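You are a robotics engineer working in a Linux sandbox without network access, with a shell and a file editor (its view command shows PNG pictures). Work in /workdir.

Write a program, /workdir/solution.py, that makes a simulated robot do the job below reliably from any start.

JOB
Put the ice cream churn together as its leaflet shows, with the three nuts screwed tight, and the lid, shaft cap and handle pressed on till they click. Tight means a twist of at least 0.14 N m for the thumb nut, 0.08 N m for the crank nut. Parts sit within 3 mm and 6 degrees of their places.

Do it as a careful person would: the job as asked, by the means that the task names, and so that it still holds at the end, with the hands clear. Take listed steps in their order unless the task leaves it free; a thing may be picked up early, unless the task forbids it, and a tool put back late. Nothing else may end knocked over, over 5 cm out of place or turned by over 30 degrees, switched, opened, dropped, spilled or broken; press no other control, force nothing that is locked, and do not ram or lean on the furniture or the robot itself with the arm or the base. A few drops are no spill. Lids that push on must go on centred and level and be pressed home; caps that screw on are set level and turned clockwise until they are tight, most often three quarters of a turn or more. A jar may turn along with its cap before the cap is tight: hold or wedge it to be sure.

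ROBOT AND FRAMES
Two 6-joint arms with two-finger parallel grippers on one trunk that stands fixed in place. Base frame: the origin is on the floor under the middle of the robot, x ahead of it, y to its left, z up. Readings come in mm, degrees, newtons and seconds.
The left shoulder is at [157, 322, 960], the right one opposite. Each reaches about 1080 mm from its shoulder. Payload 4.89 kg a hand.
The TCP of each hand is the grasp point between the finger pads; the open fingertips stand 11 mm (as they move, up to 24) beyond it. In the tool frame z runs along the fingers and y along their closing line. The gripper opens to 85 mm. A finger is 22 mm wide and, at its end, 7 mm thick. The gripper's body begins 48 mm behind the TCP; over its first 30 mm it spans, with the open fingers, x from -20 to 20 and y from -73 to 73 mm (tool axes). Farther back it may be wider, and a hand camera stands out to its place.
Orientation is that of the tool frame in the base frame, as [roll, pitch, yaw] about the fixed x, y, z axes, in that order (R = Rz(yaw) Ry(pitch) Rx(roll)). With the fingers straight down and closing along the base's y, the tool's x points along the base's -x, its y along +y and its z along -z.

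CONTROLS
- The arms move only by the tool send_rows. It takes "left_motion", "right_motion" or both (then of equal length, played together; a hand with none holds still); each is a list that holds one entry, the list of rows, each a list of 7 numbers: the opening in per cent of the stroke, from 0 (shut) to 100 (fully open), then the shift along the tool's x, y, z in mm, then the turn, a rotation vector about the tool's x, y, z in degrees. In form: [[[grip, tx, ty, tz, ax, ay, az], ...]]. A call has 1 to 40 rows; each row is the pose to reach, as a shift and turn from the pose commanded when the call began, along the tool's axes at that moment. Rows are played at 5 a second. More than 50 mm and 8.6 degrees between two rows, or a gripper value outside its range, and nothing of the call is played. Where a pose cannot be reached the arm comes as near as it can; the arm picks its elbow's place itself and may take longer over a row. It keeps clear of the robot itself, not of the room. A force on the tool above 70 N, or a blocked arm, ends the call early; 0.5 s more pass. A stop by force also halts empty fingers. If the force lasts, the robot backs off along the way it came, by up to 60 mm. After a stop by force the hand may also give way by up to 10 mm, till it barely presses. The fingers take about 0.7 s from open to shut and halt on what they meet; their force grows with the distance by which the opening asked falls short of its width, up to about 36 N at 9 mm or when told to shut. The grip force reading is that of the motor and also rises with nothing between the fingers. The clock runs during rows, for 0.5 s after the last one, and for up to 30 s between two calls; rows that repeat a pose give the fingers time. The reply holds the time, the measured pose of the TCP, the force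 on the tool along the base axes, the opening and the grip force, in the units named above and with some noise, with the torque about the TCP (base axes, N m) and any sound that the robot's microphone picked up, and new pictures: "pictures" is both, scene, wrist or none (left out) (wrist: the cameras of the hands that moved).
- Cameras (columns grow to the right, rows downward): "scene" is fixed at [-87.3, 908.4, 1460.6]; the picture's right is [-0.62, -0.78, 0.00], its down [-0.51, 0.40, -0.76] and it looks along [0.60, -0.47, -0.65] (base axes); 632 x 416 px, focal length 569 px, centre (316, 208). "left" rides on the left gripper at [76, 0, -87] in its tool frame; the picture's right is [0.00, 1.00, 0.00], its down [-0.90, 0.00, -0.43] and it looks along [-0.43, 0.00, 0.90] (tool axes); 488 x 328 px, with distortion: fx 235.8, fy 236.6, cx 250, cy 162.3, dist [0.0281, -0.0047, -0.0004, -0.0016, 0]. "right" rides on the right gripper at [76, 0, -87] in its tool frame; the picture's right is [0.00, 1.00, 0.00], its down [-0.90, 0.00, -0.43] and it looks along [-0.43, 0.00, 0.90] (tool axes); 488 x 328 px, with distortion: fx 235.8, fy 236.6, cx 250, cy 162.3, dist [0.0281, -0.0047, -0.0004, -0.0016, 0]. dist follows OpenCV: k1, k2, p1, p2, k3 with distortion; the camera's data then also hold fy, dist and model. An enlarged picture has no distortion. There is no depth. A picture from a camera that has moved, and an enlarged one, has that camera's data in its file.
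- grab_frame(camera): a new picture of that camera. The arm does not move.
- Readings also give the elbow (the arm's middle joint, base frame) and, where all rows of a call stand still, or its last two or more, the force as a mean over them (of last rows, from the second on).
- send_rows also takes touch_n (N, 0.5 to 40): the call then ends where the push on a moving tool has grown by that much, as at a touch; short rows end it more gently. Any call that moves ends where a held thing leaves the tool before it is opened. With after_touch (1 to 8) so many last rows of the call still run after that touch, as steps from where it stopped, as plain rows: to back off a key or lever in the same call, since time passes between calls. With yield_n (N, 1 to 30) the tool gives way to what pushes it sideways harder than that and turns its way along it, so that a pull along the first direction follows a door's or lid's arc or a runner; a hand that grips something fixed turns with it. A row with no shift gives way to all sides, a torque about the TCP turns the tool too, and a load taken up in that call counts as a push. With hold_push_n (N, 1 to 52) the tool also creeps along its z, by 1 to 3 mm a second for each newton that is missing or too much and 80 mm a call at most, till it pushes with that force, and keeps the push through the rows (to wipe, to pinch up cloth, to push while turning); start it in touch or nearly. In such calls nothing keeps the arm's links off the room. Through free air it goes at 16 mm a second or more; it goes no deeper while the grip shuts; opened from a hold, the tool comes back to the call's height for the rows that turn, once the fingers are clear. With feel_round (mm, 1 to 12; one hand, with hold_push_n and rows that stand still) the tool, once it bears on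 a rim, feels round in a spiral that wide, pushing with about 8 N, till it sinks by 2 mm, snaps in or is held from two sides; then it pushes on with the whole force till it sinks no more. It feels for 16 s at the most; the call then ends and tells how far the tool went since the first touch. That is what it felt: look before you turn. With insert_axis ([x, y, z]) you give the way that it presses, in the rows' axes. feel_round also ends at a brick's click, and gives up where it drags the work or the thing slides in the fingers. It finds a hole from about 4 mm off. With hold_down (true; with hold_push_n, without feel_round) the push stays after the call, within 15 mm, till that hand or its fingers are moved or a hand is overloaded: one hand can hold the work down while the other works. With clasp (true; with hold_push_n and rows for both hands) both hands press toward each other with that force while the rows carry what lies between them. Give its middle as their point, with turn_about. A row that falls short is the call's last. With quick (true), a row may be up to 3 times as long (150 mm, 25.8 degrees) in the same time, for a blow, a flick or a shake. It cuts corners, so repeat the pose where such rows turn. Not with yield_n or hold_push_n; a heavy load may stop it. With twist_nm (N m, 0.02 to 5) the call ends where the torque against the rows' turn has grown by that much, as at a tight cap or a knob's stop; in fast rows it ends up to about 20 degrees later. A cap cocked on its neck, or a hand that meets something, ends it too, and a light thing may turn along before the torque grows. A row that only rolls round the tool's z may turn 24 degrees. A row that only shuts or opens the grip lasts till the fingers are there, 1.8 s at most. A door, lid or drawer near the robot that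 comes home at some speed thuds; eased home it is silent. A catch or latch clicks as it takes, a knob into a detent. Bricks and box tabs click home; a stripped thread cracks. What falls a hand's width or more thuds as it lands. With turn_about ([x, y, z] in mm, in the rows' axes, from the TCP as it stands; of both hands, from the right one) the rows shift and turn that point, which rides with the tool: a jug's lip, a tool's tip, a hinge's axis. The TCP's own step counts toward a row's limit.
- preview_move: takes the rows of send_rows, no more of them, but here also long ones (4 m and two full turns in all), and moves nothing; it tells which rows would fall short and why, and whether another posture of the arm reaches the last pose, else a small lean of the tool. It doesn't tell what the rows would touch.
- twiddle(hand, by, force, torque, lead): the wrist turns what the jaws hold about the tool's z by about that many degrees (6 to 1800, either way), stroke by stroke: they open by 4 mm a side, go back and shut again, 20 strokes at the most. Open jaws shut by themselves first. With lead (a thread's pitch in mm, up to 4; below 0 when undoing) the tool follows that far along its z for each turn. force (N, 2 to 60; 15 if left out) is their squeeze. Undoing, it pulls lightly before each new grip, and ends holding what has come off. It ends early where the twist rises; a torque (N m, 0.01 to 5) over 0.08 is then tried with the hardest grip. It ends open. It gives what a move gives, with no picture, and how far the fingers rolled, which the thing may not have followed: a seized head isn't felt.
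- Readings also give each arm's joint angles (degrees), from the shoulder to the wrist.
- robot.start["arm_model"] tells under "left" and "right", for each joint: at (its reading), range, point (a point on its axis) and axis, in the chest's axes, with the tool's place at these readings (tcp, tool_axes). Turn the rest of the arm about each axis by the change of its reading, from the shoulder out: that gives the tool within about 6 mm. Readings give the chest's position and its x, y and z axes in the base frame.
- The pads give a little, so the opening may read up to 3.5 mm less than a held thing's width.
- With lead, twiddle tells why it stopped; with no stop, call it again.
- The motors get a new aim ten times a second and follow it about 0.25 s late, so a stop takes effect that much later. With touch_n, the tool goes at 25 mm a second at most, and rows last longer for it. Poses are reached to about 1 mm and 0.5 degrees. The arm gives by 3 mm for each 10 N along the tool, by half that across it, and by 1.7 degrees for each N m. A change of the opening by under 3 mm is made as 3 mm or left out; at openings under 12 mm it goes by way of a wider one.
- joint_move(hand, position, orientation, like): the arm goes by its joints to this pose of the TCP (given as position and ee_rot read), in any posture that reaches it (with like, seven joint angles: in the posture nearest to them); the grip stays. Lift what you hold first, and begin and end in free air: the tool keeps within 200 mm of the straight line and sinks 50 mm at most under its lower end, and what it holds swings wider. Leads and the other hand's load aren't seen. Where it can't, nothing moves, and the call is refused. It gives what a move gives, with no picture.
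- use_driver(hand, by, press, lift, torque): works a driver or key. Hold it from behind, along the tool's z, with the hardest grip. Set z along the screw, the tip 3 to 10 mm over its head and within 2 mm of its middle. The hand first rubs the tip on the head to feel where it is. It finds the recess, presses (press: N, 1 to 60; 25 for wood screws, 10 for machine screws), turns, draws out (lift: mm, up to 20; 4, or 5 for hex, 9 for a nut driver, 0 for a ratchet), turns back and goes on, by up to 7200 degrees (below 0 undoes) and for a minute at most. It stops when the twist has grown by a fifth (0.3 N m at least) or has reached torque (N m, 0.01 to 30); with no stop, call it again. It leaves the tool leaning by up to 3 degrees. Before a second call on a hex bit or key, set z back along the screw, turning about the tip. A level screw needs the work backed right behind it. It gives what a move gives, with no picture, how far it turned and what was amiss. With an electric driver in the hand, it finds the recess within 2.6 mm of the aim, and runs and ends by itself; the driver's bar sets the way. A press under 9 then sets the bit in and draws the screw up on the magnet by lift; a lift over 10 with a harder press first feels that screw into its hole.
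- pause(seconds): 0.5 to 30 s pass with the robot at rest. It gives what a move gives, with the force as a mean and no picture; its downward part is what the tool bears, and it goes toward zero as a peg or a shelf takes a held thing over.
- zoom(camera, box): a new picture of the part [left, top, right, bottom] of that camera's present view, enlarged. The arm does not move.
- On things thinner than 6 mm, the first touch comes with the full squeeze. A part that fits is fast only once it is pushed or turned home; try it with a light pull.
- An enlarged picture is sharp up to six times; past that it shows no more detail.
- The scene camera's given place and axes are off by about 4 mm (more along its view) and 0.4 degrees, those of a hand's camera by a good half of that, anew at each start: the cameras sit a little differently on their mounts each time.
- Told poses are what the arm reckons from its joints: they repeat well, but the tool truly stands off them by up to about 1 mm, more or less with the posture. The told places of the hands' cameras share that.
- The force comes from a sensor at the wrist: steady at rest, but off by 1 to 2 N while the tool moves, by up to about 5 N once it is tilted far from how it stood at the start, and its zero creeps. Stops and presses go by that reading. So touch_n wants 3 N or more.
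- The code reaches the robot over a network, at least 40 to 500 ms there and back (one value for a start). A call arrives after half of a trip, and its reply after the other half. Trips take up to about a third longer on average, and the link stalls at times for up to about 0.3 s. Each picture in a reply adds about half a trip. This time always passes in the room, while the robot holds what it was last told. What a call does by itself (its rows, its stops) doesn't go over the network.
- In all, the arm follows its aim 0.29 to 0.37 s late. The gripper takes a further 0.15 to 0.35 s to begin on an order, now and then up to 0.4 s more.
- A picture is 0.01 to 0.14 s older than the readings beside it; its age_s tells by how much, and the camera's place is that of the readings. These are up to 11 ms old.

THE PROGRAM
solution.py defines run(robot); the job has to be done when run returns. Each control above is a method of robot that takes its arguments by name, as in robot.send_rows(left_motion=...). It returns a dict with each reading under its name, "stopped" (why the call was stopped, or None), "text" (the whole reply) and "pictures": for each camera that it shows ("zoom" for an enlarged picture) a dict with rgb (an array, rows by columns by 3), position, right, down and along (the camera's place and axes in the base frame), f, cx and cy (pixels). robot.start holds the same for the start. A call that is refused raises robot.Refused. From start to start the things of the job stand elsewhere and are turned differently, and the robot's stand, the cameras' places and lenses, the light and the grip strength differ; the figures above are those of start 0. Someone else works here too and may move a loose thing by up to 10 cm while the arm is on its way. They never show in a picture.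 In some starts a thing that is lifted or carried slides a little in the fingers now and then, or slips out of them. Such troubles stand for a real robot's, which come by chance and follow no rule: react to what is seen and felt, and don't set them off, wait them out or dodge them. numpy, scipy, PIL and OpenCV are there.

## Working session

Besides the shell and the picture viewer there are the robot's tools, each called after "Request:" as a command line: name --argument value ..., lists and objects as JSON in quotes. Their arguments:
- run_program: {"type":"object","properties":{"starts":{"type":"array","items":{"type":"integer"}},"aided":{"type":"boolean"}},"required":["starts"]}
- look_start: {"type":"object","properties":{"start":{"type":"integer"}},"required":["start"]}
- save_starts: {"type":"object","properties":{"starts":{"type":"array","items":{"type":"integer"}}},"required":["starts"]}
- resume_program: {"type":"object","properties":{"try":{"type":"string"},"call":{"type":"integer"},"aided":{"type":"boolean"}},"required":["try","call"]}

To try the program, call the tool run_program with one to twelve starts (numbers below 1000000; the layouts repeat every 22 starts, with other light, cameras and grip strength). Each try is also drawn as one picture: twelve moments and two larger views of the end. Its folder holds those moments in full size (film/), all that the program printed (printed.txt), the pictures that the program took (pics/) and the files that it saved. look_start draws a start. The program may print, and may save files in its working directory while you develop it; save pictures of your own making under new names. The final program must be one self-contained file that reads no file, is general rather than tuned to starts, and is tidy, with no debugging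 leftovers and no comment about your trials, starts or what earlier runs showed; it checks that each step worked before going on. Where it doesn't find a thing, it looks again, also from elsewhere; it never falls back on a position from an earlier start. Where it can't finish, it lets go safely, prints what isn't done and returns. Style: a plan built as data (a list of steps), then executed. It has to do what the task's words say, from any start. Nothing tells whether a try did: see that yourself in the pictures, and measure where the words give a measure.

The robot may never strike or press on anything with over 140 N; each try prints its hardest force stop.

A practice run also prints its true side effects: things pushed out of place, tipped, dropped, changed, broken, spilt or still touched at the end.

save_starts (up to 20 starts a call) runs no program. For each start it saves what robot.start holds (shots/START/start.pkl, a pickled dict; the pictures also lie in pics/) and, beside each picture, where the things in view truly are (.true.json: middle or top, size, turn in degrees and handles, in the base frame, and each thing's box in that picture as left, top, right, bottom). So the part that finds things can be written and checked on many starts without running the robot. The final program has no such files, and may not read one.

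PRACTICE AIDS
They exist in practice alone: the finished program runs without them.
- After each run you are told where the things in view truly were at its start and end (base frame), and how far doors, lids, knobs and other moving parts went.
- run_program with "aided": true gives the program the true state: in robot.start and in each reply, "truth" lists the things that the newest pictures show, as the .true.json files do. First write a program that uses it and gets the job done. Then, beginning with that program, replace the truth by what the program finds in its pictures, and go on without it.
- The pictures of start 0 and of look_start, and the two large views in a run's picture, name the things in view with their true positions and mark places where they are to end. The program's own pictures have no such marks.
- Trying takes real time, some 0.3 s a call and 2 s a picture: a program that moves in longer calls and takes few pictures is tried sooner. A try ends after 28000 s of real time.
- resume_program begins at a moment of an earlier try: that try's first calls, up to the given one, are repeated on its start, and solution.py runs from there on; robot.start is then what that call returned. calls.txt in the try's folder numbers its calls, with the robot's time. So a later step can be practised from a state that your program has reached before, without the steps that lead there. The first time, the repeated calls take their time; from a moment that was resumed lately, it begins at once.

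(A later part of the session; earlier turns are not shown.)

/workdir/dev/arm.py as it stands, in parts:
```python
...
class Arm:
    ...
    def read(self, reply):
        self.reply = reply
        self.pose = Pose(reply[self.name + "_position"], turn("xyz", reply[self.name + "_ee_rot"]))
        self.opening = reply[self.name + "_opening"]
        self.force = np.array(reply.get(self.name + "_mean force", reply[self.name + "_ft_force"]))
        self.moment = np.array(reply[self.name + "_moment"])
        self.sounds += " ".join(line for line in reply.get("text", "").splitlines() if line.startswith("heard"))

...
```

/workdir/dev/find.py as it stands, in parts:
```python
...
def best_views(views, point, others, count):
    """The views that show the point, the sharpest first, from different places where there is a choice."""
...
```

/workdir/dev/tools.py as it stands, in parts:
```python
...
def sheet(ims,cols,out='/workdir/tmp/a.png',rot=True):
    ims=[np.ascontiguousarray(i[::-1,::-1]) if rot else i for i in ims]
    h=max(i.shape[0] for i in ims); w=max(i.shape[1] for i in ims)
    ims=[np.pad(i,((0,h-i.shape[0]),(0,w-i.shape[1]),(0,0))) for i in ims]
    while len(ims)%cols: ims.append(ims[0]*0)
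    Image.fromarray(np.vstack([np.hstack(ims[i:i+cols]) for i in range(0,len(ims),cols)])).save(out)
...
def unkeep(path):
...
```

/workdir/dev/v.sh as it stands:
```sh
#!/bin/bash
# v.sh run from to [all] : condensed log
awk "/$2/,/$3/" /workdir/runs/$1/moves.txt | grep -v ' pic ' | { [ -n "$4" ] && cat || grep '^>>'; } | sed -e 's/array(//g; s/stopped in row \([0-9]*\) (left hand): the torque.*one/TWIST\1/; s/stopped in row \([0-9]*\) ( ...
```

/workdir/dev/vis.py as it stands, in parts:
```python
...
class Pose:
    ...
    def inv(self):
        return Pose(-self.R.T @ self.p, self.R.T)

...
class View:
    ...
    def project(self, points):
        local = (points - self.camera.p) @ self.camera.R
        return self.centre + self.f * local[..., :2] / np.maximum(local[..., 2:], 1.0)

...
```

Request:
run_program --starts '[104,105,106,107,108,109,110,111]'

```text
start 104: the program ran to its end; ended at 1174 s after 609 calls; force stops 0; side effects: none; picture: runs/025_start104/film.png
truly, at the start (base frame, mm): churn tub middle [638.0, 485.0, 820.0], turned -91.0 degrees; churn canister middle [557.0, 631.0, 794.0], turned 162.0 degrees; churn dasher middle [473.0, 744.0, 814.0], turned 99.0 degrees; gear bridge middle [426.0, 470.0, 770.0], turned -85.0 degrees; large gear middle [697.0, 770.0, 745.0], turned -78.0 degrees; small gear middle [507.0, 161.0, 760.0], turned -32.0 degrees; churn crank middle [636.0, 339.0, 753.0], turned -2.0 degrees; canister lid middle [598.0, 740.0, 751.0], turned -87.0 degrees; thumb nut middle [474.0, 618.0, 747.0], turned -37.0 degrees; thumb nut middle [367.0, 432.0, 747.0], turned 93.0 degrees; shaft cap middle [386.0, 734.0, 747.0], turned -129.0 degrees; crank nut middle [407.0, 246.0, 748.0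], turned -43.0 degrees; crank handle middle [514.0, 348.0, 752.0], turned -156.0 degrees
truly, at the end (base frame, mm): churn tub middle [636.0, 485.0, 820.0], turned -97.0 degrees; churn canister middle [635.0, 486.0, 806.0], turned 138.0 degrees; churn dasher middle [638.0, 480.0, 831.0], turned 23.0 degrees; gear bridge middle [635.0, 486.0, 908.0], turned -98.0 degrees; large gear middle [635.0, 486.0, 893.0], turned -109.0 degrees; small gear middle [631.0, 451.0, 908.0], turned 76.0 degrees; churn crank middle [601.0, 440.0, 926.0], turned -160.0 degrees; canister lid middle [635.0, 486.0, 864.0], turned -125.0 degrees; thumb nut middle [626.0, 410.0, 895.0], turned -78.0 degrees; thumb nut middle [646.0, 561.0, 895.0], turned 68.0 degrees; shaft cap middle [635.0, 486.0, 905.0], turned 157.0 degrees; crank nut middle [631.0, 451.0, 937.0], turned -22.0 degrees; crank handle middle [568.0, 428.0, 939.0], turned -100.0 degrees; churn leaflet middle [819.0, 464.0, 873.0], turned -90.0 degrees
The churn is put together.

start 105: the program ran to its end; ended at 491 s after 198 calls; force stops 0; side effects: churn dasher on the floor; picture: runs/025_start105/film.png
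truly, at the start (base frame, mm): churn tub middle [630.0, 576.0, 820.0], turned 0.0 degrees; churn canister middle [705.0, 724.0, 794.0], turned -111.0 degrees; churn dasher middle [784.0, 910.0, 814.0], turned 124.0 degrees; gear bridge middle [495.0, 280.0, 770.0], turned 0.0 degrees; large gear middle [498.0, 728.0, 745.0], turned 117.0 degrees; small gear middle [575.0, 741.0, 760.0], turned 90.0 degrees; churn crank middle [656.0, 412.0, 753.0], turned -40.0 degrees; canister lid middle [473.0, 884.0, 751.0], turned -79.0 degrees; thumb nut middle [438.0, 712.0, 747.0], turned 3.0 degrees; thumb nut middle [426.0, 659.0, 747.0], turned -43.0 degrees; shaft cap middle [550.0, 810.0, 747.0], turned -18.0 degrees; crank nut middle [488.0, 576.0, 748.0], turned 152.0 degrees; crank handle middle [429.0, 545.0, 752.0], turned -125.0 degrees
truly, at the end (base frame, mm): churn tub middle [630.0, 576.0, 820.0], turned 0.0 degrees; churn canister middle [630.0, 576.0, 806.0], turned -114.0 degrees; churn dasher middle [278.0, 905.0, 25.0], turned -22.0 degrees; gear bridge middle [495.0, 280.0, 770.0], turned 0.0 degrees; large gear middle [498.0, 728.0, 745.0], turned 117.0 degrees; small gear middle [575.0, 741.0, 760.0], turned 90.0 degrees; churn crank middle [656.0, 412.0, 753.0], turned -40.0 degrees; canister lid middle [473.0, 884.0, 751.0], turned -79.0 degrees; thumb nut middle [438.0, 712.0, 747.0], turned 3.0 degrees; thumb nut middle [426.0, 659.0, 747.0], turned -43.0 degrees; shaft cap middle [550.0, 810.0, 747.0], turned -18.0 degrees; crank nut middle [488.0, 576.0, 748.0], turned 152.0 degrees; crank handle middle [429.0, 545.0, 752.0], turned -125.0 degrees
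the dasher slipped out of the fingers
Stopped: the dasher is nowhere to be seen. Not done: mount the dasher; mount the lid; mount the bridge; mount the first thumb nut; mount the second thumb nut; mount the large gear; mount the shaft cap; mount the small gear; mount the crank; mount the crank nut; mount the handle; turn the crank to where the leaflet shows it.

start 106: the program ran to its end; ended at 1065 s after 594 calls; force stops 0; side effects: none; picture: runs/025_start106/film.png
truly, at the start (base frame, mm): churn tub middle [702.0, 26.0, 820.0], turned -135.0 degrees; churn canister middle [854.0, 122.0, 794.0], turned -138.0 degrees; churn dasher middle [742.0, 275.0, 814.0], turned 41.0 degrees; gear bridge middle [619.0, 163.0, 770.0], turned -133.0 degrees; large gear middle [484.0, 47.0, 745.0], turned -171.0 degrees; small gear middle [545.0, -104.0, 760.0], turned -1.0 degrees; churn crank middle [644.0, -96.0, 753.0], turned -43.0 degrees; canister lid middle [805.0, 395.0, 751.0], turned -33.0 degrees; thumb nut middle [809.0, 202.0, 747.0], turned -63.0 degrees; thumb nut middle [612.0, 77.0, 747.0], turned -90.0 degrees; shaft cap middle [584.0, 206.0, 747.0], turned 13.0 degrees; crank nut middle [691.0, 164.0, 748.0], turned -165.0 degrees; crank handle middle [625.0, -171.0, 752.0], turned -99.0 degrees
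truly, at the end (base frame, mm): churn tub middle [701.0, 26.0, 820.0], turned -136.0 degrees; churn canister middle [701.0, 25.0, 806.0], turned -153.0 degrees; churn dasher middle [697.0, 20.0, 831.0], turned -38.0 degrees; gear bridge middle [701.0, 25.0, 908.0], turned -136.0 degrees; large gear middle [701.0, 26.0, 893.0], turned 130.0 degrees; small gear middle [676.0, 1.0, 908.0], turned -140.0 degrees; churn crank middle [645.0, 9.0, 926.0], turned 164.0 degrees; canister lid middle [701.0, 25.0, 864.0], turned -70.0 degrees; thumb nut middle [647.0, -27.0, 895.0], turned -88.0 degrees; thumb nut middle [755.0, 79.0, 895.0], turned -115.0 degrees; shaft cap middle [701.0, 26.0, 905.0], turned -52.0 degrees; crank nut middle [676.0, 1.0, 937.0], turned -174.0 degrees; crank handle middle [611.0, 19.0, 939.0], turned 149.0 degrees; churn leaflet middle [930.0, -73.0, 873.0], turned -136.0 degrees
The churn is put together.

start 107: the program ran to its end; ended at 1250 s after 679 calls; force stops 0; side effects: churn dome on the floor; picture: runs/025_start107/film.png
truly, at the start (base frame, mm): churn tub middle [621.0, -88.0, 820.0], turned 148.0 degrees; churn canister middle [796.0, 31.0, 794.0], turned -168.0 degrees; churn dasher middle [762.0, 333.0, 814.0], turned -50.0 degrees; gear bridge middle [548.0, 106.0, 770.0], turned -137.0 degrees; large gear middle [945.0, 158.0, 745.0], turned -111.0 degrees; small gear middle [630.0, 223.0, 760.0], turned 4.0 degrees; churn crank middle [549.0, -268.0, 753.0], turned 46.0 degrees; canister lid middle [748.0, 220.0, 751.0], turned -130.0 degrees; thumb nut middle [846.0, 190.0, 747.0], turned -157.0 degrees; thumb nut middle [889.0, 211.0, 747.0], turned 26.0 degrees; shaft cap middle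 [567.0, 52.0, 747.0], turned 57.0 degrees; crank nut middle [359.0, -119.0, 748.0], turned 64.0 degrees; crank handle middle [472.0, 115.0, 752.0], turned 134.0 degrees; churn leaflet middle [821.0, -194.0, 873.0], turned -135.0 degrees
truly, at the end (base frame, mm): churn tub middle [622.0, -88.0, 820.0], turned 148.0 degrees; churn canister middle [623.0, -89.0, 806.0], turned 173.0 degrees; churn dasher middle [616.0, -89.0, 830.0], turned -90.0 degrees; gear bridge middle [623.0, -88.0, 908.0], turned 148.0 degrees; large gear middle [624.0, -89.0, 893.0], turned -154.0 degrees; small gear middle [593.0, -70.0, 908.0], turned -23.0 degrees; churn crank middle [624.0, -81.0, 926.0], turned -21.0 degrees; canister lid middle [623.0, -89.0, 864.0], turned -165.0 degrees; thumb nut middle [687.0, -128.0, 895.0], turned 150.0 degrees; thumb nut middle [557.0, -48.0, 895.0], turned 65.0 degrees; shaft cap middle [623.0, -89.0, 905.0], turned 41.0 degrees; crank handle middle [472.0, 115.0, 752.0], turned 134.0 degrees
the first thumb nut slipped out of the fingers
the crank nut slipped out of the fingers
Stopped: the crank nut is nowhere to be seen. Not done: mount the crank nut; mount the handle; turn the crank to where the leaflet shows it.

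start 108: the program ran to its end; ended at 1292 s after 584 calls; force stops 0; side effects: none; picture: runs/025_start108/film.png
truly, at the start (base frame, mm): churn tub middle [708.0, -33.0, 820.0], turned 28.0 degrees; churn canister middle [768.0, 132.0, 794.0], turned -43.0 degrees; churn dasher middle [939.0, 164.0, 814.0], turned 34.0 degrees; gear bridge middle [633.0, 154.0, 770.0], turned 26.0 degrees; large gear middle [872.0, 227.0, 745.0], turned 68.0 degrees; small gear middle [404.0, -27.0, 760.0], turned -45.0 degrees; churn crank middle [354.0, -92.0, 753.0], turned -178.0 degrees; canister lid middle [828.0, 362.0, 751.0], turned 148.0 degrees; thumb nut middle [843.0, 99.0, 747.0], turned -72.0 degrees; thumb nut middle [471.0, -12.0, 747.0], turned -20.0 degrees; shaft cap middle [782.0, 271.0, 747.0], turned 136.0 degrees; crank nut middle [577.0, -115.0, 748.0], turned 140.0 degrees; crank handle middle [494.0, 84.0, 752.0], turned 91.0 degrees; churn leaflet middle [878.0, -150.0, 873.0], turned -135.0 degrees
truly, at the end (base frame, mm): churn tub middle [708.0, -32.0, 820.0], turned 28.0 degrees; churn canister middle [708.0, -32.0, 806.0], turned -56.0 degrees; churn dasher middle [707.0, -38.0, 830.0], turned -14.0 degrees; gear bridge middle [708.0, -31.0, 908.0], turned -152.0 degrees; large gear middle [709.0, -31.0, 893.0], turned -27.0 degrees; small gear middle [677.0, -48.0, 908.0], turned 23.0 degrees; churn crank middle [650.0, -30.0, 926.0], turned 147.0 degrees; canister lid middle [708.0, -32.0, 864.0], turned 117.0 degrees; thumb nut middle [641.0, -68.0, 895.0], turned -110.0 degrees; thumb nut middle [775.0, 4.0, 895.0], turned -27.0 degrees; shaft cap middle [709.0, -31.0, 905.0], turned 64.0 degrees;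 crank nut middle [678.0, -48.0, 937.0], turned 158.0 degrees; crank handle middle [621.0, -12.0, 939.0], turned -172.0 degrees; churn leaflet middle [878.0, -150.0, 873.0], turned -135.0 degrees
The churn is put together.

start 109: the program ran to its end; ended at 2155 s after 1346 calls; force stops 0; side effects: none; picture: runs/025_start109/film.png
truly, at the start (base frame, mm): churn tub middle [708.0, 44.0, 820.0], turned -141.0 degrees; churn canister middle [662.0, 327.0, 794.0], turned -150.0 degrees; churn dasher middle [944.0, 177.0, 814.0], turned -6.0 degrees; gear bridge middle [505.0, 61.0, 770.0], turned -165.0 degrees; large gear middle [574.0, -63.0, 745.0], turned -72.0 degrees; small gear middle [642.0, -90.0, 760.0], turned -36.0 degrees; churn crank middle [361.0, -26.0, 753.0], turned 73.0 degrees; canister lid middle [828.0, 153.0, 751.0], turned 138.0 degrees; thumb nut middle [841.0, 336.0, 747.0], turned 124.0 degrees; thumb nut middle [550.0, 208.0, 747.0], turned -91.0 degrees; shaft cap middle [874.0, 289.0, 747.0], turned 21.0 degrees; crank nut middle [602.0, -132.0, 748.0], turned 54.0 degrees; crank handle middle [387.0, -110.0, 753.0], turned -163.0 degrees; churn leaflet middle [843.0, -114.0, 873.0], turned -135.0 degrees
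truly, at the end (base frame, mm): churn tub middle [707.0, 42.0, 820.0], turned -142.0 degrees; churn canister middle [708.0, 41.0, 806.0], turned 177.0 degrees; churn dasher middle [701.0, 42.0, 830.0], turned -94.0 degrees; gear bridge middle [708.0, 41.0, 908.0], turned -142.0 degrees; large gear middle [708.0, 42.0, 893.0], turned -167.0 degrees; small gear middle [680.0, 20.0, 908.0], turned 90.0 degrees; churn crank middle [651.0, 33.0, 926.0], turned 155.0 degrees; canister lid middle [708.0, 41.0, 864.0], turned 120.0 degrees; thumb nut middle [647.0, -5.0, 895.0], turned 79.0 degrees; thumb nut middle [768.0, 88.0, 895.0], turned -97.0 degrees; shaft cap middle [708.0, 42.0, 905.0], turned -57.0 degrees; crank nut middle [680.0, 20.0, 937.0], turned 55.0 degrees; crank handle middle [619.0, 48.0, 939.0], turned 19.0 degrees; churn leaflet middle [843.0, -114.0, 873.0], turned -135.0 degrees
the large gear does not go onto its seat
the large gear does not go onto its seat
the large gear does not go onto its seat
the large gear does not go onto its seat
the large gear does not go onto its seat
the large gear does not go onto its seat
the large gear does not go onto its seat
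the crank does not go onto its seat
the crank does not go onto its seat
The churn is put together.

start 110: the program ran to its end; ended at 1060 s after 596 calls; force stops 0; side effects: none; picture: runs/025_start110/film.png
truly, at the start (base frame, mm): churn tub middle [596.0, 285.0, 820.0], turned -115.0 degrees; churn canister middle [602.0, 532.0, 794.0], turned 4.0 degrees; churn dasher middle [705.0, 643.0, 814.0], turned 12.0 degrees; gear bridge middle [426.0, 439.0, 770.0], turned -105.0 degrees; large gear middle [491.0, 603.0, 745.0], turned -76.0 degrees; small gear middle [522.0, 443.0, 760.0], turned -133.0 degrees; churn crank middle [405.0, 94.0, 753.0], turned -148.0 degrees; canister lid middle [482.0, 711.0, 751.0], turned 81.0 degrees; thumb nut middle [675.0, 739.0, 747.0], turned 8.0 degrees; thumb nut middle [582.0, 416.0, 747.0], turned 84.0 degrees; shaft cap middle [376.0, 713.0, 747.0], turned -59.0 degrees; crank nut middle [558.0, 118.0, 748.0], turned 1.0 degrees; crank handle middle [463.0, 212.0, 752.0], turned -45.0 degrees
truly, at the end (base frame, mm): churn tub middle [595.0, 282.0, 820.0], turned -118.0 degrees; churn canister middle [595.0, 282.0, 806.0], turned 41.0 degrees; churn dasher middle [592.0, 275.0, 830.0], turned -19.0 degrees; gear bridge middle [594.0, 282.0, 908.0], turned -118.0 degrees; large gear middle [594.0, 282.0, 893.0], turned -79.0 degrees; small gear middle [728.0, 556.0, 752.0], turned 156.0 degrees; churn crank middle [405.0, 94.0, 753.0], turned -148.0 degrees; canister lid middle [595.0, 282.0, 864.0], turned 26.0 degrees; thumb nut middle [559.0, 215.0, 895.0], turned -15.0 degrees; thumb nut middle [631.0, 349.0, 895.0], turned 89.0 degrees; shaft cap middle [595.0, 282.0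, 905.0], turned -123.0 degrees; crank nut middle [558.0, 118.0, 748.0], turned 1.0 degrees; crank handle middle [463.0, 212.0, 752.0], turned -45.0 degrees
the canister slipped out of the fingers
the bridge slipped out of the fingers
Stopped: the small gear is nowhere to be seen. Not done: mount the small gear; mount the crank; mount the crank nut; mount the handle; turn the crank to where the leaflet shows it.

start 111: the program ran to its end; ended at 1680 s after 973 calls; force stops 0; side effects: none; picture: runs/025_start111/film.png
truly, at the start (base frame, mm): churn tub middle [646.0, -77.0, 820.0], turned -32.0 degrees; churn canister middle [840.0, 47.0, 794.0], turned 128.0 degrees; churn dasher middle [744.0, 153.0, 814.0], turned 141.0 degrees; gear bridge middle [516.0, 61.0, 770.0], turned -131.0 degrees; large gear middle [774.0, 270.0, 745.0], turned 180.0 degrees; small gear middle [586.0, -223.0, 760.0], turned -146.0 degrees; churn crank middle [326.0, -160.0, 753.0], turned 115.0 degrees; canister lid middle [893.0, 143.0, 751.0], turned 41.0 degrees; thumb nut middle [968.0, 39.0, 747.0], turned 128.0 degrees; thumb nut middle [567.0, 34.0, 747.0], turned 177.0 degrees; shaft cap middle [644.0, 138.0, 747.0], turned -38.0 degrees; crank nut middle [460.0, -83.0, 748.0], turned 115.0 degrees; crank handle middle [422.0, -250.0, 752.0], turned 164.0 degrees; churn leaflet middle [807.0, -220.0, 873.0], turned -135.0 degrees; carton leaflet middle [966.0, -379.0, 873.0], turned 45.0 degrees
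truly, at the end (base frame, mm): churn tub middle [646.0, -75.0, 820.0], turned -34.0 degrees; churn canister middle [646.0, -76.0, 806.0], turned 105.0 degrees; churn dasher middle [652.0, -72.0, 830.0], turned 117.0 degrees; gear bridge middle [647.0, -76.0, 908.0], turned 146.0 degrees; large gear middle [646.0, -75.0, 893.0], turned 172.0 degrees; small gear middle [618.0, -56.0, 908.0], turned 172.0 degrees; churn crank middle [791.0, 94.0, 753.0], turned 21.0 degrees; canister lid middle [646.0, -76.0, 864.0], turned 24.0 degrees; thumb nut middle [582.0, -33.0, 895.0], turned 160.0 degrees; shaft cap middle [646.0, -75.0, 905.0], turned -56.0 degrees; crank nut middle [460.0, -83.0, 748.0], turned 115.0 degrees; crank handle middle [422.0, -250.0, 752.0], turned 164.0 degrees; churn leaflet middle [807.0, -220.0, 873.0], turned -135.0 degrees
the canister slipped out of the fingers
the crank does not go onto its seat
the crank slipped out of the fingers
the crank does not go onto its seat
the crank does not go onto its seat
the crank does not go onto its seat
the crank does not go onto its seat
the crank does not go onto its seat
the crank does not go onto its seat
Stopped: the crank could not be mounted. Not done: mount the crank; mount the crank nut; mount the handle; turn the crank to where the leaflet shows it.
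```

```bash
cd /workdir
W=190 dev/v.sh 025_start109 'mount the large gear' 'mount the shaft cap' | grep -v "insert" | head -60
```

```text
===== mount the large gear call 305 real 916 cpu 89
measure tub 0.88 [709.15 42.66 740.01] 35.99 0.01 moved [ 0.15 -0.17 -0.37] -0.42 
measure dasher 0.73 [709.74 41.94 755.76] -2.58 0.14 moved [-0.82 1.1 -0.01] 0.66 
measure large gear 0.66 [575.33 -63.89 739.84] 8.44 0.00 moved [-0.72 0.54 0.28] -0.08 
colour 1.00
take large gear 48.80 [ 0.67 -0.26 -0.11] 0 
hold large gear (0.69, [ 1.27, -0.16, -0.23]), [-0.02, 0.18, -0. ])) (0.68, [ 1.43, -0.16, -0.42]), [-0.02, 0.33, -0. ]))
bring 0.86 [-0.32 -0.21 0.07] 0.43 
hold large gear (0.7, [ 0.13, -0.01, -0.18]), [-0.01, 0.01, 0.02])) (0.7, [ 0.15, -0.01, -0.21]), [-0.01, 0.03, 0.02]))
TROUBLE the large gear does not go onto its seat
hold large gear (0.36, [-0.01, 0.01, 0.31]), [0.03, 0.27, 0.01])) (0.73, [ 0.77, -0. , -1.05]), [0.17, 8.9 , 0. ]))
measure tub 0.87 [708.98 42.4 740.05] 36.11 0.02 moved [-0.17 -0.26 0.04] 0.12 
measure dasher 0.77 [709.74 41.79 755.77] -5.45 0.13 moved [ 0.17 0.12 -0.04] -2.99 
measure large gear 0.79 [648.57 208.71 739.99] 39.76 0.00 moved [ 1.3 -0.27 0.24] -0.24 
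colour 1.00
take large gear 48.80 [-0.26 0.25 0.55] 0 
hold large gear (0.69, [ 1.12, -0.17, -0.24]), [-0.01, 0.06, 0.05])) (0.69, [ 1.27, -0.18, -0.4 ]), [-0.01, 0.18, 0.05]))
bring 0.84 [ 0.11 -0.06 0.11] 0.27 
hold large gear (0.71, [ 0.1 , 0.02, -0.11]), [-0.04, 0.18, -0.03])) (0.71, [ 0.12, 0.02, -0.13]), [-0.04, 0.21, -0.03]))
TROUBLE the large gear does not go onto its seat
hold large gear (0.4, [-0.01, -0.01, 0.12]), [-0.03, 0.47, 0.03])) (0.71, [ 0.53, -0.01, -0.65]), [0.01, 5.41, 0.01]))
measure tub 0.91 [709.04 42.44 739.99] 36.18 0.03 moved [ 0.06 0.05 -0.06] 0.07 
measure dasher 0.71 [709.63 42.15 755.78] -12.62 0.20 moved [-0.17 0.31 0.07] -7.25 
measure large gear 0.79 [648.82 208. 740.39] 40.08 0.00 moved [ 1.55 -0.98 0.65] 0.08 
colour 1.00
take large gear 48.80 [-0.5 0.63 0.74] 0 
hold large gear (0.71, [ 0.96, -0.17, 0.1 ]), [-0. , -0.09, 0.1 ])) (0.7, [ 1.12, -0.17, -0.09]), [-0. , 0.05, 0.1 ]))
bring 0.88 [-0.3 0.24 0.03] 0.44 
hold large gear (0.72, [ 0.13, 0.01, -0.16]), [-0.03, 0.12, -0.01])) (0.72, [ 0.17, 0.01, -0.2 ]), [-0.03, 0.16, -0.01]))
TROUBLE the large gear does not go onto its seat
hold large gear (0.33, [-0.03, -0.01, -0.22]), [0.01, 0.05, 0.03])) (0.45, [ 0.82, -0.02, -0.21]), [-0. , 7.37, 0.01]))
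measure tub 0.91 [708.97 42.47 740.08] 36.14 0.04 moved [-0.07 0.03 0.08] -0.05 
measure dasher 0.81 [709.77 42.56 755.88] -15.21 0.24 moved [0.2 0.38 0.02] -2.54 
measure large gear 0.79 [649.84 208.21 740.15] 19.98 0.00 moved [ 2.58 -0.78 0.4 ] -0.02 
colour 1.00
take large gear 48.80 [-0.42 0.22 0.09] 0 
hold large gear (0.73, [ 1.16, -0.15, 0.21]), [ 0.06, -0.04, 0.05])) (0.73, [ 1.34, -0.15, 0. ]), [0.06, 0.13, 0.05]))
bring 0.90 [0.04 0.36 0.05] 0.44 
hold large gear (0.73, [ 0.16, -0.02, -0.19]), [-0.03, 0.09, -0.02])) (0.73, [ 0.2 , -0.02, -0.23]), [-0.02, 0.13, -0.02]))
TROUBLE the large gear does not go onto its seat
hold large gear (0.23, [ 0.05, 0.05, -0.05]), [-0.04, -0.11, -0.26])) (0.2, [-0.18, 0.04, -0.31]), [-0.06, -3.13, -0.22]))
measure tub 0.91 [709.03 42.33 740.2 ] 36.26 0.05 moved [ 0.06 -0.15 0.12] 0.13 
measure dasher 0.75 [709.8 42.21 756.1 ] -14.38 0.08 moved [-0.04 -0.2 0.1 ] 0.70 
measure large gear 0.79 [650.68 208.22 739.93] 19.89 0.00 moved [ 3.41 -0.77 0.18] -0.11 
colour 1.00
take large gear 48.80 [0.36 0.26 0.1 ] 0 
hold large gear (0.72, [ 0.96, -0.18, 0.07]), [ 0.04, 0. , -0.01])) (0.72, [ 1.1 , -0.18, -0.1 ]), [ 0.04, 0.14, -0.01]))
bring 0.89 [0.06 0.46 0.01] 0.27 
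hold large gear (0.71, [ 0.13, 0.01, -0.18]), [-0.01, 0.06, -0.02])) (0.71, [ 0.17, 0.01, -0.22]), [-0.02, 0.1 , -0.02]))
TROUBLE the large gear does not go onto its seat
hold large gear (0.34, [-0.03, -0.01, -0.11]), [-0.02, -0.02, 0.04])) (0.73, [ 0.85, -0.01, -0.84]), [0. , 9.3 , 0.01]))
measure tub 0.92 [709.22 42.29 740.04] 36.17 0.05 moved [ 0.19 -0.04 -0.16] -0.09 
measure dasher 0.75 [710.03 42.55 755.93] -18.45 0.27 moved [ 0.05 0.38 -0.01] -3.98 
measure large gear 0.80 [648.53 208.85 740.17] 19.91 0.00 moved [ 1.27 -0.14 0.42] -0.09 
colour 1.00
take large gear 48.80 [-0.39 0.11 0.07] 0 
hold large gear (0.71, [ 1.11, -0.17, 0.03]), [-0.07, -0.04, -0.02])) (0.72, [ 1.3 , -0.17, -0.19]), [-0.07, 0.13, -0.02]))
bring 0.86 [-0.34 0.12 0.06] 0.30 
hold large gear (0.73, [ 0.17, 0.03, -0.2 ]), [-0.08, 0.15, -0.04])) (0.73, [ 0.21, 0.03, -0.25]), [-0.08, 0.2 , -0.04]))
TROUBLE the large gear does not go onto its seat
```

```bash
cd /workdir; W=190 dev/v.sh 025_start111 'mount the small gear' 'zzzz' | grep -v "insert\|review\|rival" | head -70
```

```text
===== mount the small gear call 369 real 1092 cpu 132
measure tub 0.92 [646.34 -77.01 739.69] 148.66 0.01 moved [ 0.04 -0.07 -0.21] 0.16 
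measure bridge 0.84 [647.1 -77.43 878.03] 148.68 0.24 moved [-0.46 -0.39 0.03] 0.48 
measure large gear 0.85 [647.65 -77.84 888.39] 0.27 0.17 moved [-0.1 -0.17 0.26] -0.17 
measure small gear 0.53 [ 586.48 -222.92 740.54] 16.32 0.00 moved [-0.2 -0.73 0.66] -0.01 
colour 1.00
take small gear 16.40 [ 0.66 0.25 -0.82] 0 
hold small gear (0.65, [ 0.58, -0.06, 0.16]), [ 0.06, -0.04, -0.39])) (0.65, [ 0.67, -0.06, -0.04]), [ 0.04, -0.1 , -0.39]))
bring 0.79 [ 0.35 -0.06 0.05] 0.01 
hold small gear (0.67, [ 0.12, -0.01, -0.2 ]), [-0. , -0.04, -0.14])) (0.67, [ 0.18, -0. , -0.34]), [-0.01, -0.1 , -0.15]))
measure tub 0.83 [646.49 -76.94 739.78] 148.64 0.01 moved [0.15 0.08 0.09] -0.03 
measure small gear 0.67 [617.97 -59.06 888.47] -33.29 0.12 moved [0.57 0.07 0.24] 0.68 
measure small gear 0.22 [617.62 -58.37 912.32] -35.77 0.20 moved [ 0.22 0.77 -0.91] -1.80 
measure small gear 0.21 [615.31 -59.2 937.9 ] -35.64 0.19 moved [-2.09 -0.07 -0.33] -1.67 
offset small gear 0.67 [0.57 0.07 0.24] 0.12
===== mount the crank call 399 real 1162 cpu 151
measure tub 0.83 [646.52 -76.85 740.03] 148.67 0.01 moved [0.04 0.09 0.25] 0.03 
measure small gear 0.68 [617.84 -59.1 888.56] -33.01 0.12 moved [-0.16 -0.1 -0.16] 0.25 
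measure crank 0.85 [ 340.02 -188.82 740.19] 114.74 0.00 moved [-0.13 -0.3 0.23] 0.30 
colour 1.00
take crank 24.80 [ 0.03 -0.06 0.25] 0 
hold crank (0.86, [ 0.67, -0.02, -0.14]), [-0.01, -0.24, -0.33])) (0.83, [ 0.8 , -0.04, -0.28]), [-0.04, -0.09, -0.32]))
bring 0.90 [ 0.01 0.04 -0.03] 0.12 
hold crank (0.65, [ 0.01, -0.07, 0.36]), [-0.03, -0.33, -0.33])) (0.86, [-0.19, -0.05, 0.1 ]), [-0.04, -3.22, 0.22]))
TROUBLE the crank does not go onto its seat
TROUBLE the crank slipped out of the fingers
scrutinise crank 0.81 3 [713.96 127.64 753.8 ] 0.05 
measure tub 0.85 [646.58 -76.82 740.04] 148.73 0.01 moved [0.06 0.03 0.01] 0.06 
measure small gear 0.68 [617.95 -59.03 888.62] -32.70 0.13 moved [0.06 0.07 0.05] 0.25 
measure crank 0.81 [695.05 152.08 740.67] -52.38 0.05 moved [ 0. -0.06 0.26] -0.02 
colour 0.93
take crank 24.80 [ 0.44 0.64 -0.06] 0 
hold crank (0.75, [ 0.38, -0.05, 0.6 ]), [-0.03, -0.38, 0.17])) (0.79, [ 0.46, -0.05, 0.48]), [-0.04, -0.55, 0.24]))
bring 0.79 [ 0.09 -0.26 0.08] 0.11 
hold crank (0.71, [ 0.04, 0.02, -0.06]), [-0.01, -0.13, 0.15])) (0.8, [-0.03, 0.01, -0.07]), [-0. , -0.46, 0.3 ]))
TROUBLE the crank does not go onto its seat
hold crank (0.79, [-0.07, -0.01, -0.12]), [-0.02, 0.04, 0.35])) (0.8, [-0.41, -0.02, 0.19]), [-0.01, -0.37, 0.53]))
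measure tub 0.82 [646.46 -75.98 740.21] 147.54 0.01 moved [-0.12 0.83 0.18] -1.18 
measure small gear 0.59 [617.53 -57.51 888.57] -33.29 0.12 moved [-0.67 0.1 -0.22] 0.59 
measure small gear 0.59 [617.53 -57.51 888.57] -33.29 0.12 moved [-0.67 0.1 -0.22] 0.59 
measure crank 0.82 [699.04 105.29 739.87] 0.17 0.00 moved [1.82 0.17 0.13] 0.17 
colour 0.12
take crank 24.80 [-0.53 -0.04 -0.34] 0 
hold crank (0.75, [ 0.32, -0.01, 0.36]), [-0.02, -0.48, 0.04])) (0.82, [ 0.53, -0.02, -0.01]), [-0. , -1.01, 0.29]))
bring 0.79 [-0.01 0.12 0.09] 0.17 
hold crank (0.61, [ 0.07, -0.03, 0.16]), [-0. , 0.19, 1.45])) (0.79, [ 0.51, -0. , -0.11]), [-0.01, 2.97, 0.41]))
TROUBLE the crank does not go onto its seat
hold crank (0.71, [ 0.02, -0.01, -0.1 ]), [-0.01, -0.14, -0.04])) (0.78, [-0.04, -0.02, -0.12]), [ 0. , -0.41, 0.09]))
measure tub 0.83 [646.55 -75.96 740.05] 147.52 0.01 moved [ 0.09 0.02 -0.16] -0.03 
measure small gear 0.67 [618.33 -57.68 888.23] -30.65 0.12 moved [ 0.69 -0.22 -0.19] 2.66 
measure crank 0.77 [697.64 104.66 740.59] 0.18 0.00 moved [ 0.43 -0.46 0.84] 0.18 
colour 0.15
take crank 24.80 [-0.22 -0.16 -0.07] 0 
hold crank (0.72, [0.42, 0. , 0.71]), [-0.01, -0.46, 0.12])) (0.81, [ 0.05, -0. , 0.98]), [-0.01, -1.3 , 0.46]))
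bring 0.81 [0.16 0.07 0.09] 0.15 
hold crank (0.74, [ 0.04, 0.01, -0.06]), [-0. , -0.14, 0.04])) (0.82, [-0.16, -0. , 0.04]), [ 0. , -0.62, 0.26]))
TROUBLE the crank does not go onto its seat
hold crank (0.75, [-0.03, -0.07, -0.18]), [-0.05, -0.12, 0.16])) (0.8, [-0.39, -0.08, 0.06]), [-0.03, -0.77, 0.45]))
measure tub 0.79 [646.31 -75.17 740.41] 146.70 0.02 moved [-0.24 0.8 0.35] -0.82 
measure small gear 0.65 [618.05 -56.27 889.18] -31.71 0.12 moved [-0.31 0.21 0.59] -0.23 
measure crank 0.80 [699.17 105.03 740.58] 0.16 0.00 moved [ 1.95 -0.09 0.84] 0.16 
colour 0.10
take crank 24.80 [0.27 0.01 0.34] 0 
hold crank (0.76, [ 0.42, -0.02, 0.65]), [-0.02, -0.49, 0.04])) (0.81, [ 0.19, -0.03, 0.75]), [-0.01, -1.35, 0.39]))
bring 0.80 [0.15 0.27 0.02] 0.06 
hold crank (0.74, [ 0.07, 0.03, -0.05]), [-0.01, -0.18, 0.03])) (0.81, [ 0.1 , 0.01, -0.23]), [-0.01, -0.56, 0.23]))
TROUBLE the crank does not go onto its seat
hold crank (0.57, [-0.04, -0.02, -0.05]), [-0.01, 0.12, 1.33])) (0.78, [-0.02, -0.01, 0.12]), [-0.01, 2.7 , 0.4 ]))
measure tub 0.82 [646.48 -74.8 740.31] 146.42 0.02 moved [ 0.17 0.37 -0.09] -0.28 
measure small gear 0.68 [618.63 -55.86 888.94] -31.03 0.11 moved [ 0.31 -0.1 -0.14] 0.95 
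```

```bash
cd /workdir; ls runs/025_start109 | grep "large_gear" | head -8 | tr '\n' ' '; ls runs/025_start111 | grep "small_gear" | head -8 | tr '\n' ' '; python3 - <<'EOF'
import glob,cv2,numpy as np
a=sorted(glob.glob('/workdir/runs/025_start109/fit_*large_gear.jpg'))[0]; b=sorted(glob.glob('/workdir/runs/025_start111/fit_*small_gear.jpg'))
ims=[cv2.imread(x) for x in (a,b[0],b[3])]; print([i.shape for i in ims])
cv2.imwrite('/workdir/tmp/a.png',np.vstack(ims))
EOF
W=190 dev/v.sh 025_start110 'mount the small gear' 'zzzz' | grep -v "insert\|review\|rival" | head -30;  W=190 dev/v.sh 025_start110 'find the' 'mount the small gear' | grep "small gear\|TROUBLE\|====" | head -40
```

```text
fit_047_large_gear.jpg fit_048_large_gear.jpg fit_050_large_gear.jpg fit_051_large_gear.jpg fit_054_large_gear.jpg fit_055_large_gear.jpg fit_057_large_gear.jpg fit_058_large_gear.jpg fit_069_small_gear.jpg fit_070_small_gear.jpg fit_072_small_gear.jpg fit_074_small_gear.jpg fit_075_small_gear.jpg fit_076_small_gear.jpg fit_078_small_gear.jpg fit_084_small_gear.jpg [(327, 976, 3), (327, 976, 3), (327, 976, 3)]
===== mount the small gear call 494 real 1418 cpu 211
measure tub 0.85 [593.08 282.92 739.59] 61.35 0.01 moved [-0.02 -0.01 -0.36] 0.01 
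measure bridge 0.85 [592.32 282.1 877.95] -118.57 0.13 moved [-0.19 -0.1 0.15] 0.00 
measure large gear 0.84 [593.14 282.24 887.84] 40.93 0.09 moved [-0.01 -0.21 0.22] 0.91 
measure small gear 0.00 [520.04 438.37 741.55] 126.63 0.00 moved [ 0.65 -5.4 -0. ] -10.06 
colour 0.00
===== find the parts call 2 real 4 cpu 1
pick_out small gear 0.84 [521.82 443.12 741.71] 136.97 0.00 
review small gear 0.84 [520.09 443.34 741.62] 
===== mount the canister call 27 real 79 cpu 17
TROUBLE the canister slipped out of the fingers
review small gear 0.89 [519.65 443.8 741.62] 
review small gear 0.83 [519.4 443.78 741.55] 
===== mount the dasher call 130 real 332 cpu 60
===== mount the lid call 160 real 410 cpu 77
===== mount the bridge call 196 real 500 cpu 96
TROUBLE the bridge slipped out of the fingers
review small gear 0.00 [519.4 443.78 741.55] 
pick_out small gear 0.00 None None None 
===== mount the first thumb nut call 275 real 720 cpu 146
===== mount the second thumb nut call 341 real 964 cpu 154
===== mount the large gear call 429 real 1255 cpu 170
===== mount the shaft cap call 459 real 1325 cpu 191
===== mount the small gear call 494 real 1418 cpu 211
```

View /workdir/tmp/a.png

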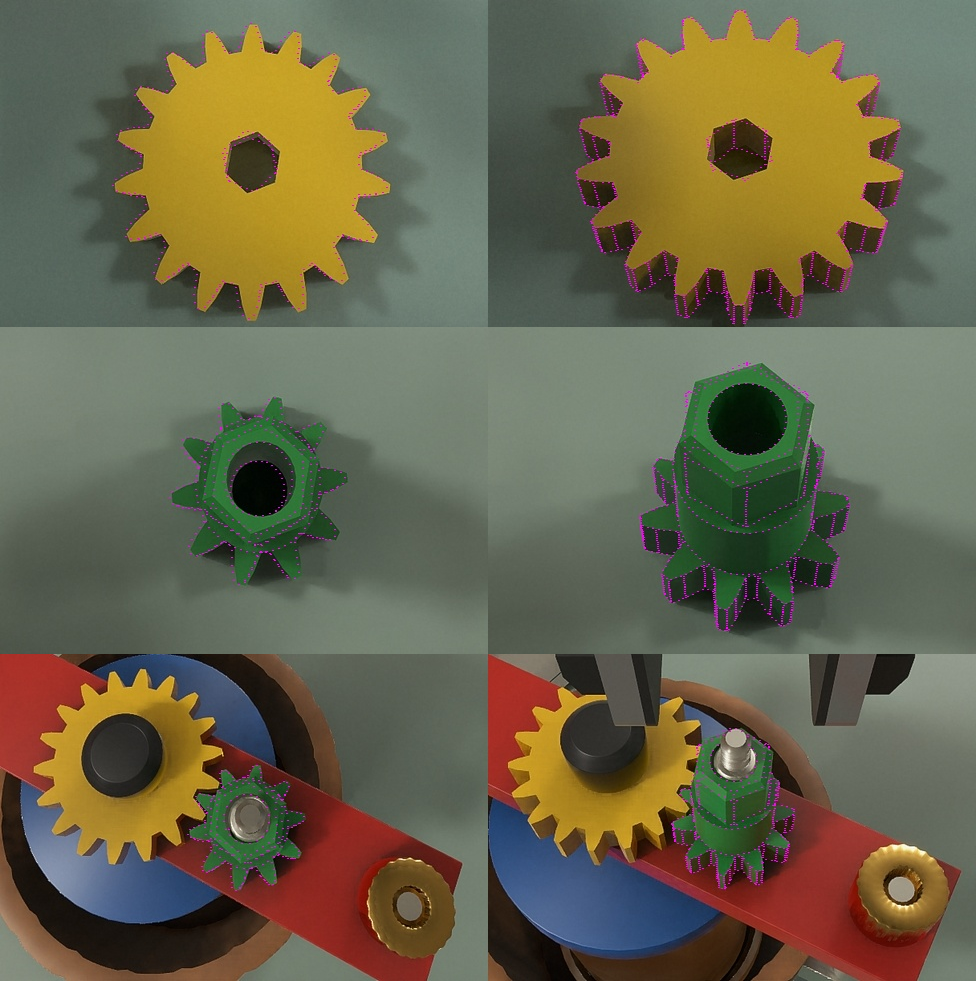

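```bash
cd /workdir; ls runs/025_start110 | grep keep | tr '\n' ' '; cat > tmp/t1.py <<'EOF'
exec(open('/workdir/dev/tools.py').read())
ks=sorted(glob.glob('/workdir/runs/025_start110/keep_*wide.pkl'))
s,vs,d=unkeep(ks[-3]); print(ks[-3],len(vs)); P=np.array([728,556,752.]); print(s.table.inv()(P), s.leaflet.inv()(P))
s2,vs2,d=unkeep(ks[-1]); vs+=vs2
b=best_views(vs,P,[],6); ims=[]
for v in b:
    im=v.rgb.copy(); u,w=v.project(P); cv2.circle(im,(int(u),int(w)),25,(255,0,255),1); ims.append(im)
sheet(ims,3)
EOF
python3 tmp/t1.py; W=200 dev/v.sh 025_start105 'mount the dasher' 'TROUBLE' all | tail -12; W=200 dev/v.sh 025_start107 'mount the crank nut' 'TROUBLE' all | tail -8
```

```text
keep_0048_wide.pkl keep_0054_close.pkl keep_0100_wide.pkl keep_0106_close.pkl keep_0224_wide.pkl keep_0230_close.pkl keep_0516_wide.pkl keep_0531_wide.pkl keep_0541_tub.pkl keep_0556_wide.pkl keep_0576_wide.pkl keep_0586_tub.pkl keep_0596_wide.pkl /workdir/runs/025_start110/keep_0556_wide.pkl 32
[ 90.2  141.13  12.08] [ 10.25 171.75  19.86]
# 58 t 103.8 l 10 {'quick': True} p [731.5 945.7 936.8] r 2 e [ 0.8 -0.3 1.6] [ 0.2 -0.1 -0.1] F [ 0.2 -0.2 0.6] M [0.03 0.02 0.01] w 28 28.1 
# 60 t 105.4 l 2 {'quick': True} p [776.5 906.4 930.7] r 6 e [ 0.1 -0.7 0.5] [ 0.2 -0.2 -0.2] F [-0.4 -0.3 -0.3] M [ 0.05 -0.05 -0.01] w 28 28.1 
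measure dasher 0.77 [776.88 905.86 740.83] 34.26 0.00 moved [ 0.53 -1.22 1.49] -0.25 
colour 1.00
# 62 t 111 l 12 {'touch_n': 5} p [776.6 906.6 876.6] r 6 e [-0.3 0.8 -0.1] [-0.3 -0. 0.1] F [-0.1 -0.2 0. ] M [ 0.02 -0.01 0. ] w 28 28.1 
# 63 t 112.8 l 2 p [776.6 906.6 876.6] r 6 e [-0.3 0.8 -0.1] [-0.4 0. 0.1] F [-0.2 -0.3 0.3] M [ 0.03 -0.04 0.02] w 0 10.1 
take dasher 10.10 [-0.33 -0.22 -0.12] 0 
# 64 t 114 l 2 p [776.5 906.5 890.6] r 6 e [-0.4 0.7 -0.1] [-0.3 -0. 0.1] F [ 0.3 -0.3 -0.4] M [ 0.03 0.04 -0.01] w 0 10.1 
hold dasher (0.79, [-0.56, 0. , -0.28]), [-0.06, 0.28, 0.02])) (0.81, [-1.28, -0. , 0.03]), [-0.04, -0.07, -0.31]))
# 66 t 122.4 l 37 {'quick': True} p [ 570.2 491.8 1008.9] r 8 e [ 1.9 1.1 -0.9] [-0.1 0.4 -0.1] F [-0.2 0.1 -0.1] M [-0.02 -0.05 -0.01] w 0 0 heard: thud | stop34 the held thing left the tool; the com
# 67 t 123.5 l 0 wait p [ 570. 491.5 1009. ] r 8 e [ 1.7 0.8 -0.8] [ 0. 0.2 -0.1] F [-0.1 -0.2 -0.2] M [ 0.04 -0.03 0. ] w 0 0 heard: thud, thud
TROUBLE the dasher slipped out of the fingers
# 545 t 1037.1 l 11 {'touch_n': 5} p [ 360.4 -119.5 766.5] r -12 e [ 0.2 -0. 0.1] [ 0.1 0. -0.2] F [-0.4 0.3 0.3] M [-0.06 -0.05 -0.03] w 39.9 40 
# 546 t 1039 l 2 p [ 360.4 -119.5 766.6] r -11 e [ 0.2 -0. 0.2] [0.1 0.1 0.3] F [-0.4 0.2 0.3] M [-0.06 -0.05 -0.03] w 0 21.6 
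take crank nut 21.60 [ 0.08 -0.19 0.21] 0 
# 547 t 1040.3 l 2 p [ 360.3 -119.4 780.4] r -11 e [0.1 0.1 0. ] [0.1 0.1 0.3] F [ 0. 0.2 -0.8] M [-0.03 0. -0.02] w 0 21.6 
hold crank nut (0.5, [ 0.15, -0.09, -0.08]), [-0.07, 0.08, -0. ])) (0.52, [ 0.21, -0.1 , -0.12]), [-0.07, 0.28, 0. ]))
# 549 t 1043.2 l 25 {'quick': True} p [449.1 -54.4 886.9] r -16 e [1.4 0.7 0.1] [-0.4 0.2 -0.2] F [-0.6 0.1 0.2] M [-0.01 -0.1 -0.03] w 0 0 heard: thud | stop7 the held thing left the tool; the comman
# 550 t 1044.5 l 0 wait p [449.2 -54.4 886.9] r -16 e [1.5 0.7 0.1] [-0.4 0.2 -0.2] F [-0.4 0.2 -0.2] M [-0.02 -0.1 -0.02] w 0 0 heard: thud
TROUBLE the crank nut slipped out of the fingers
```

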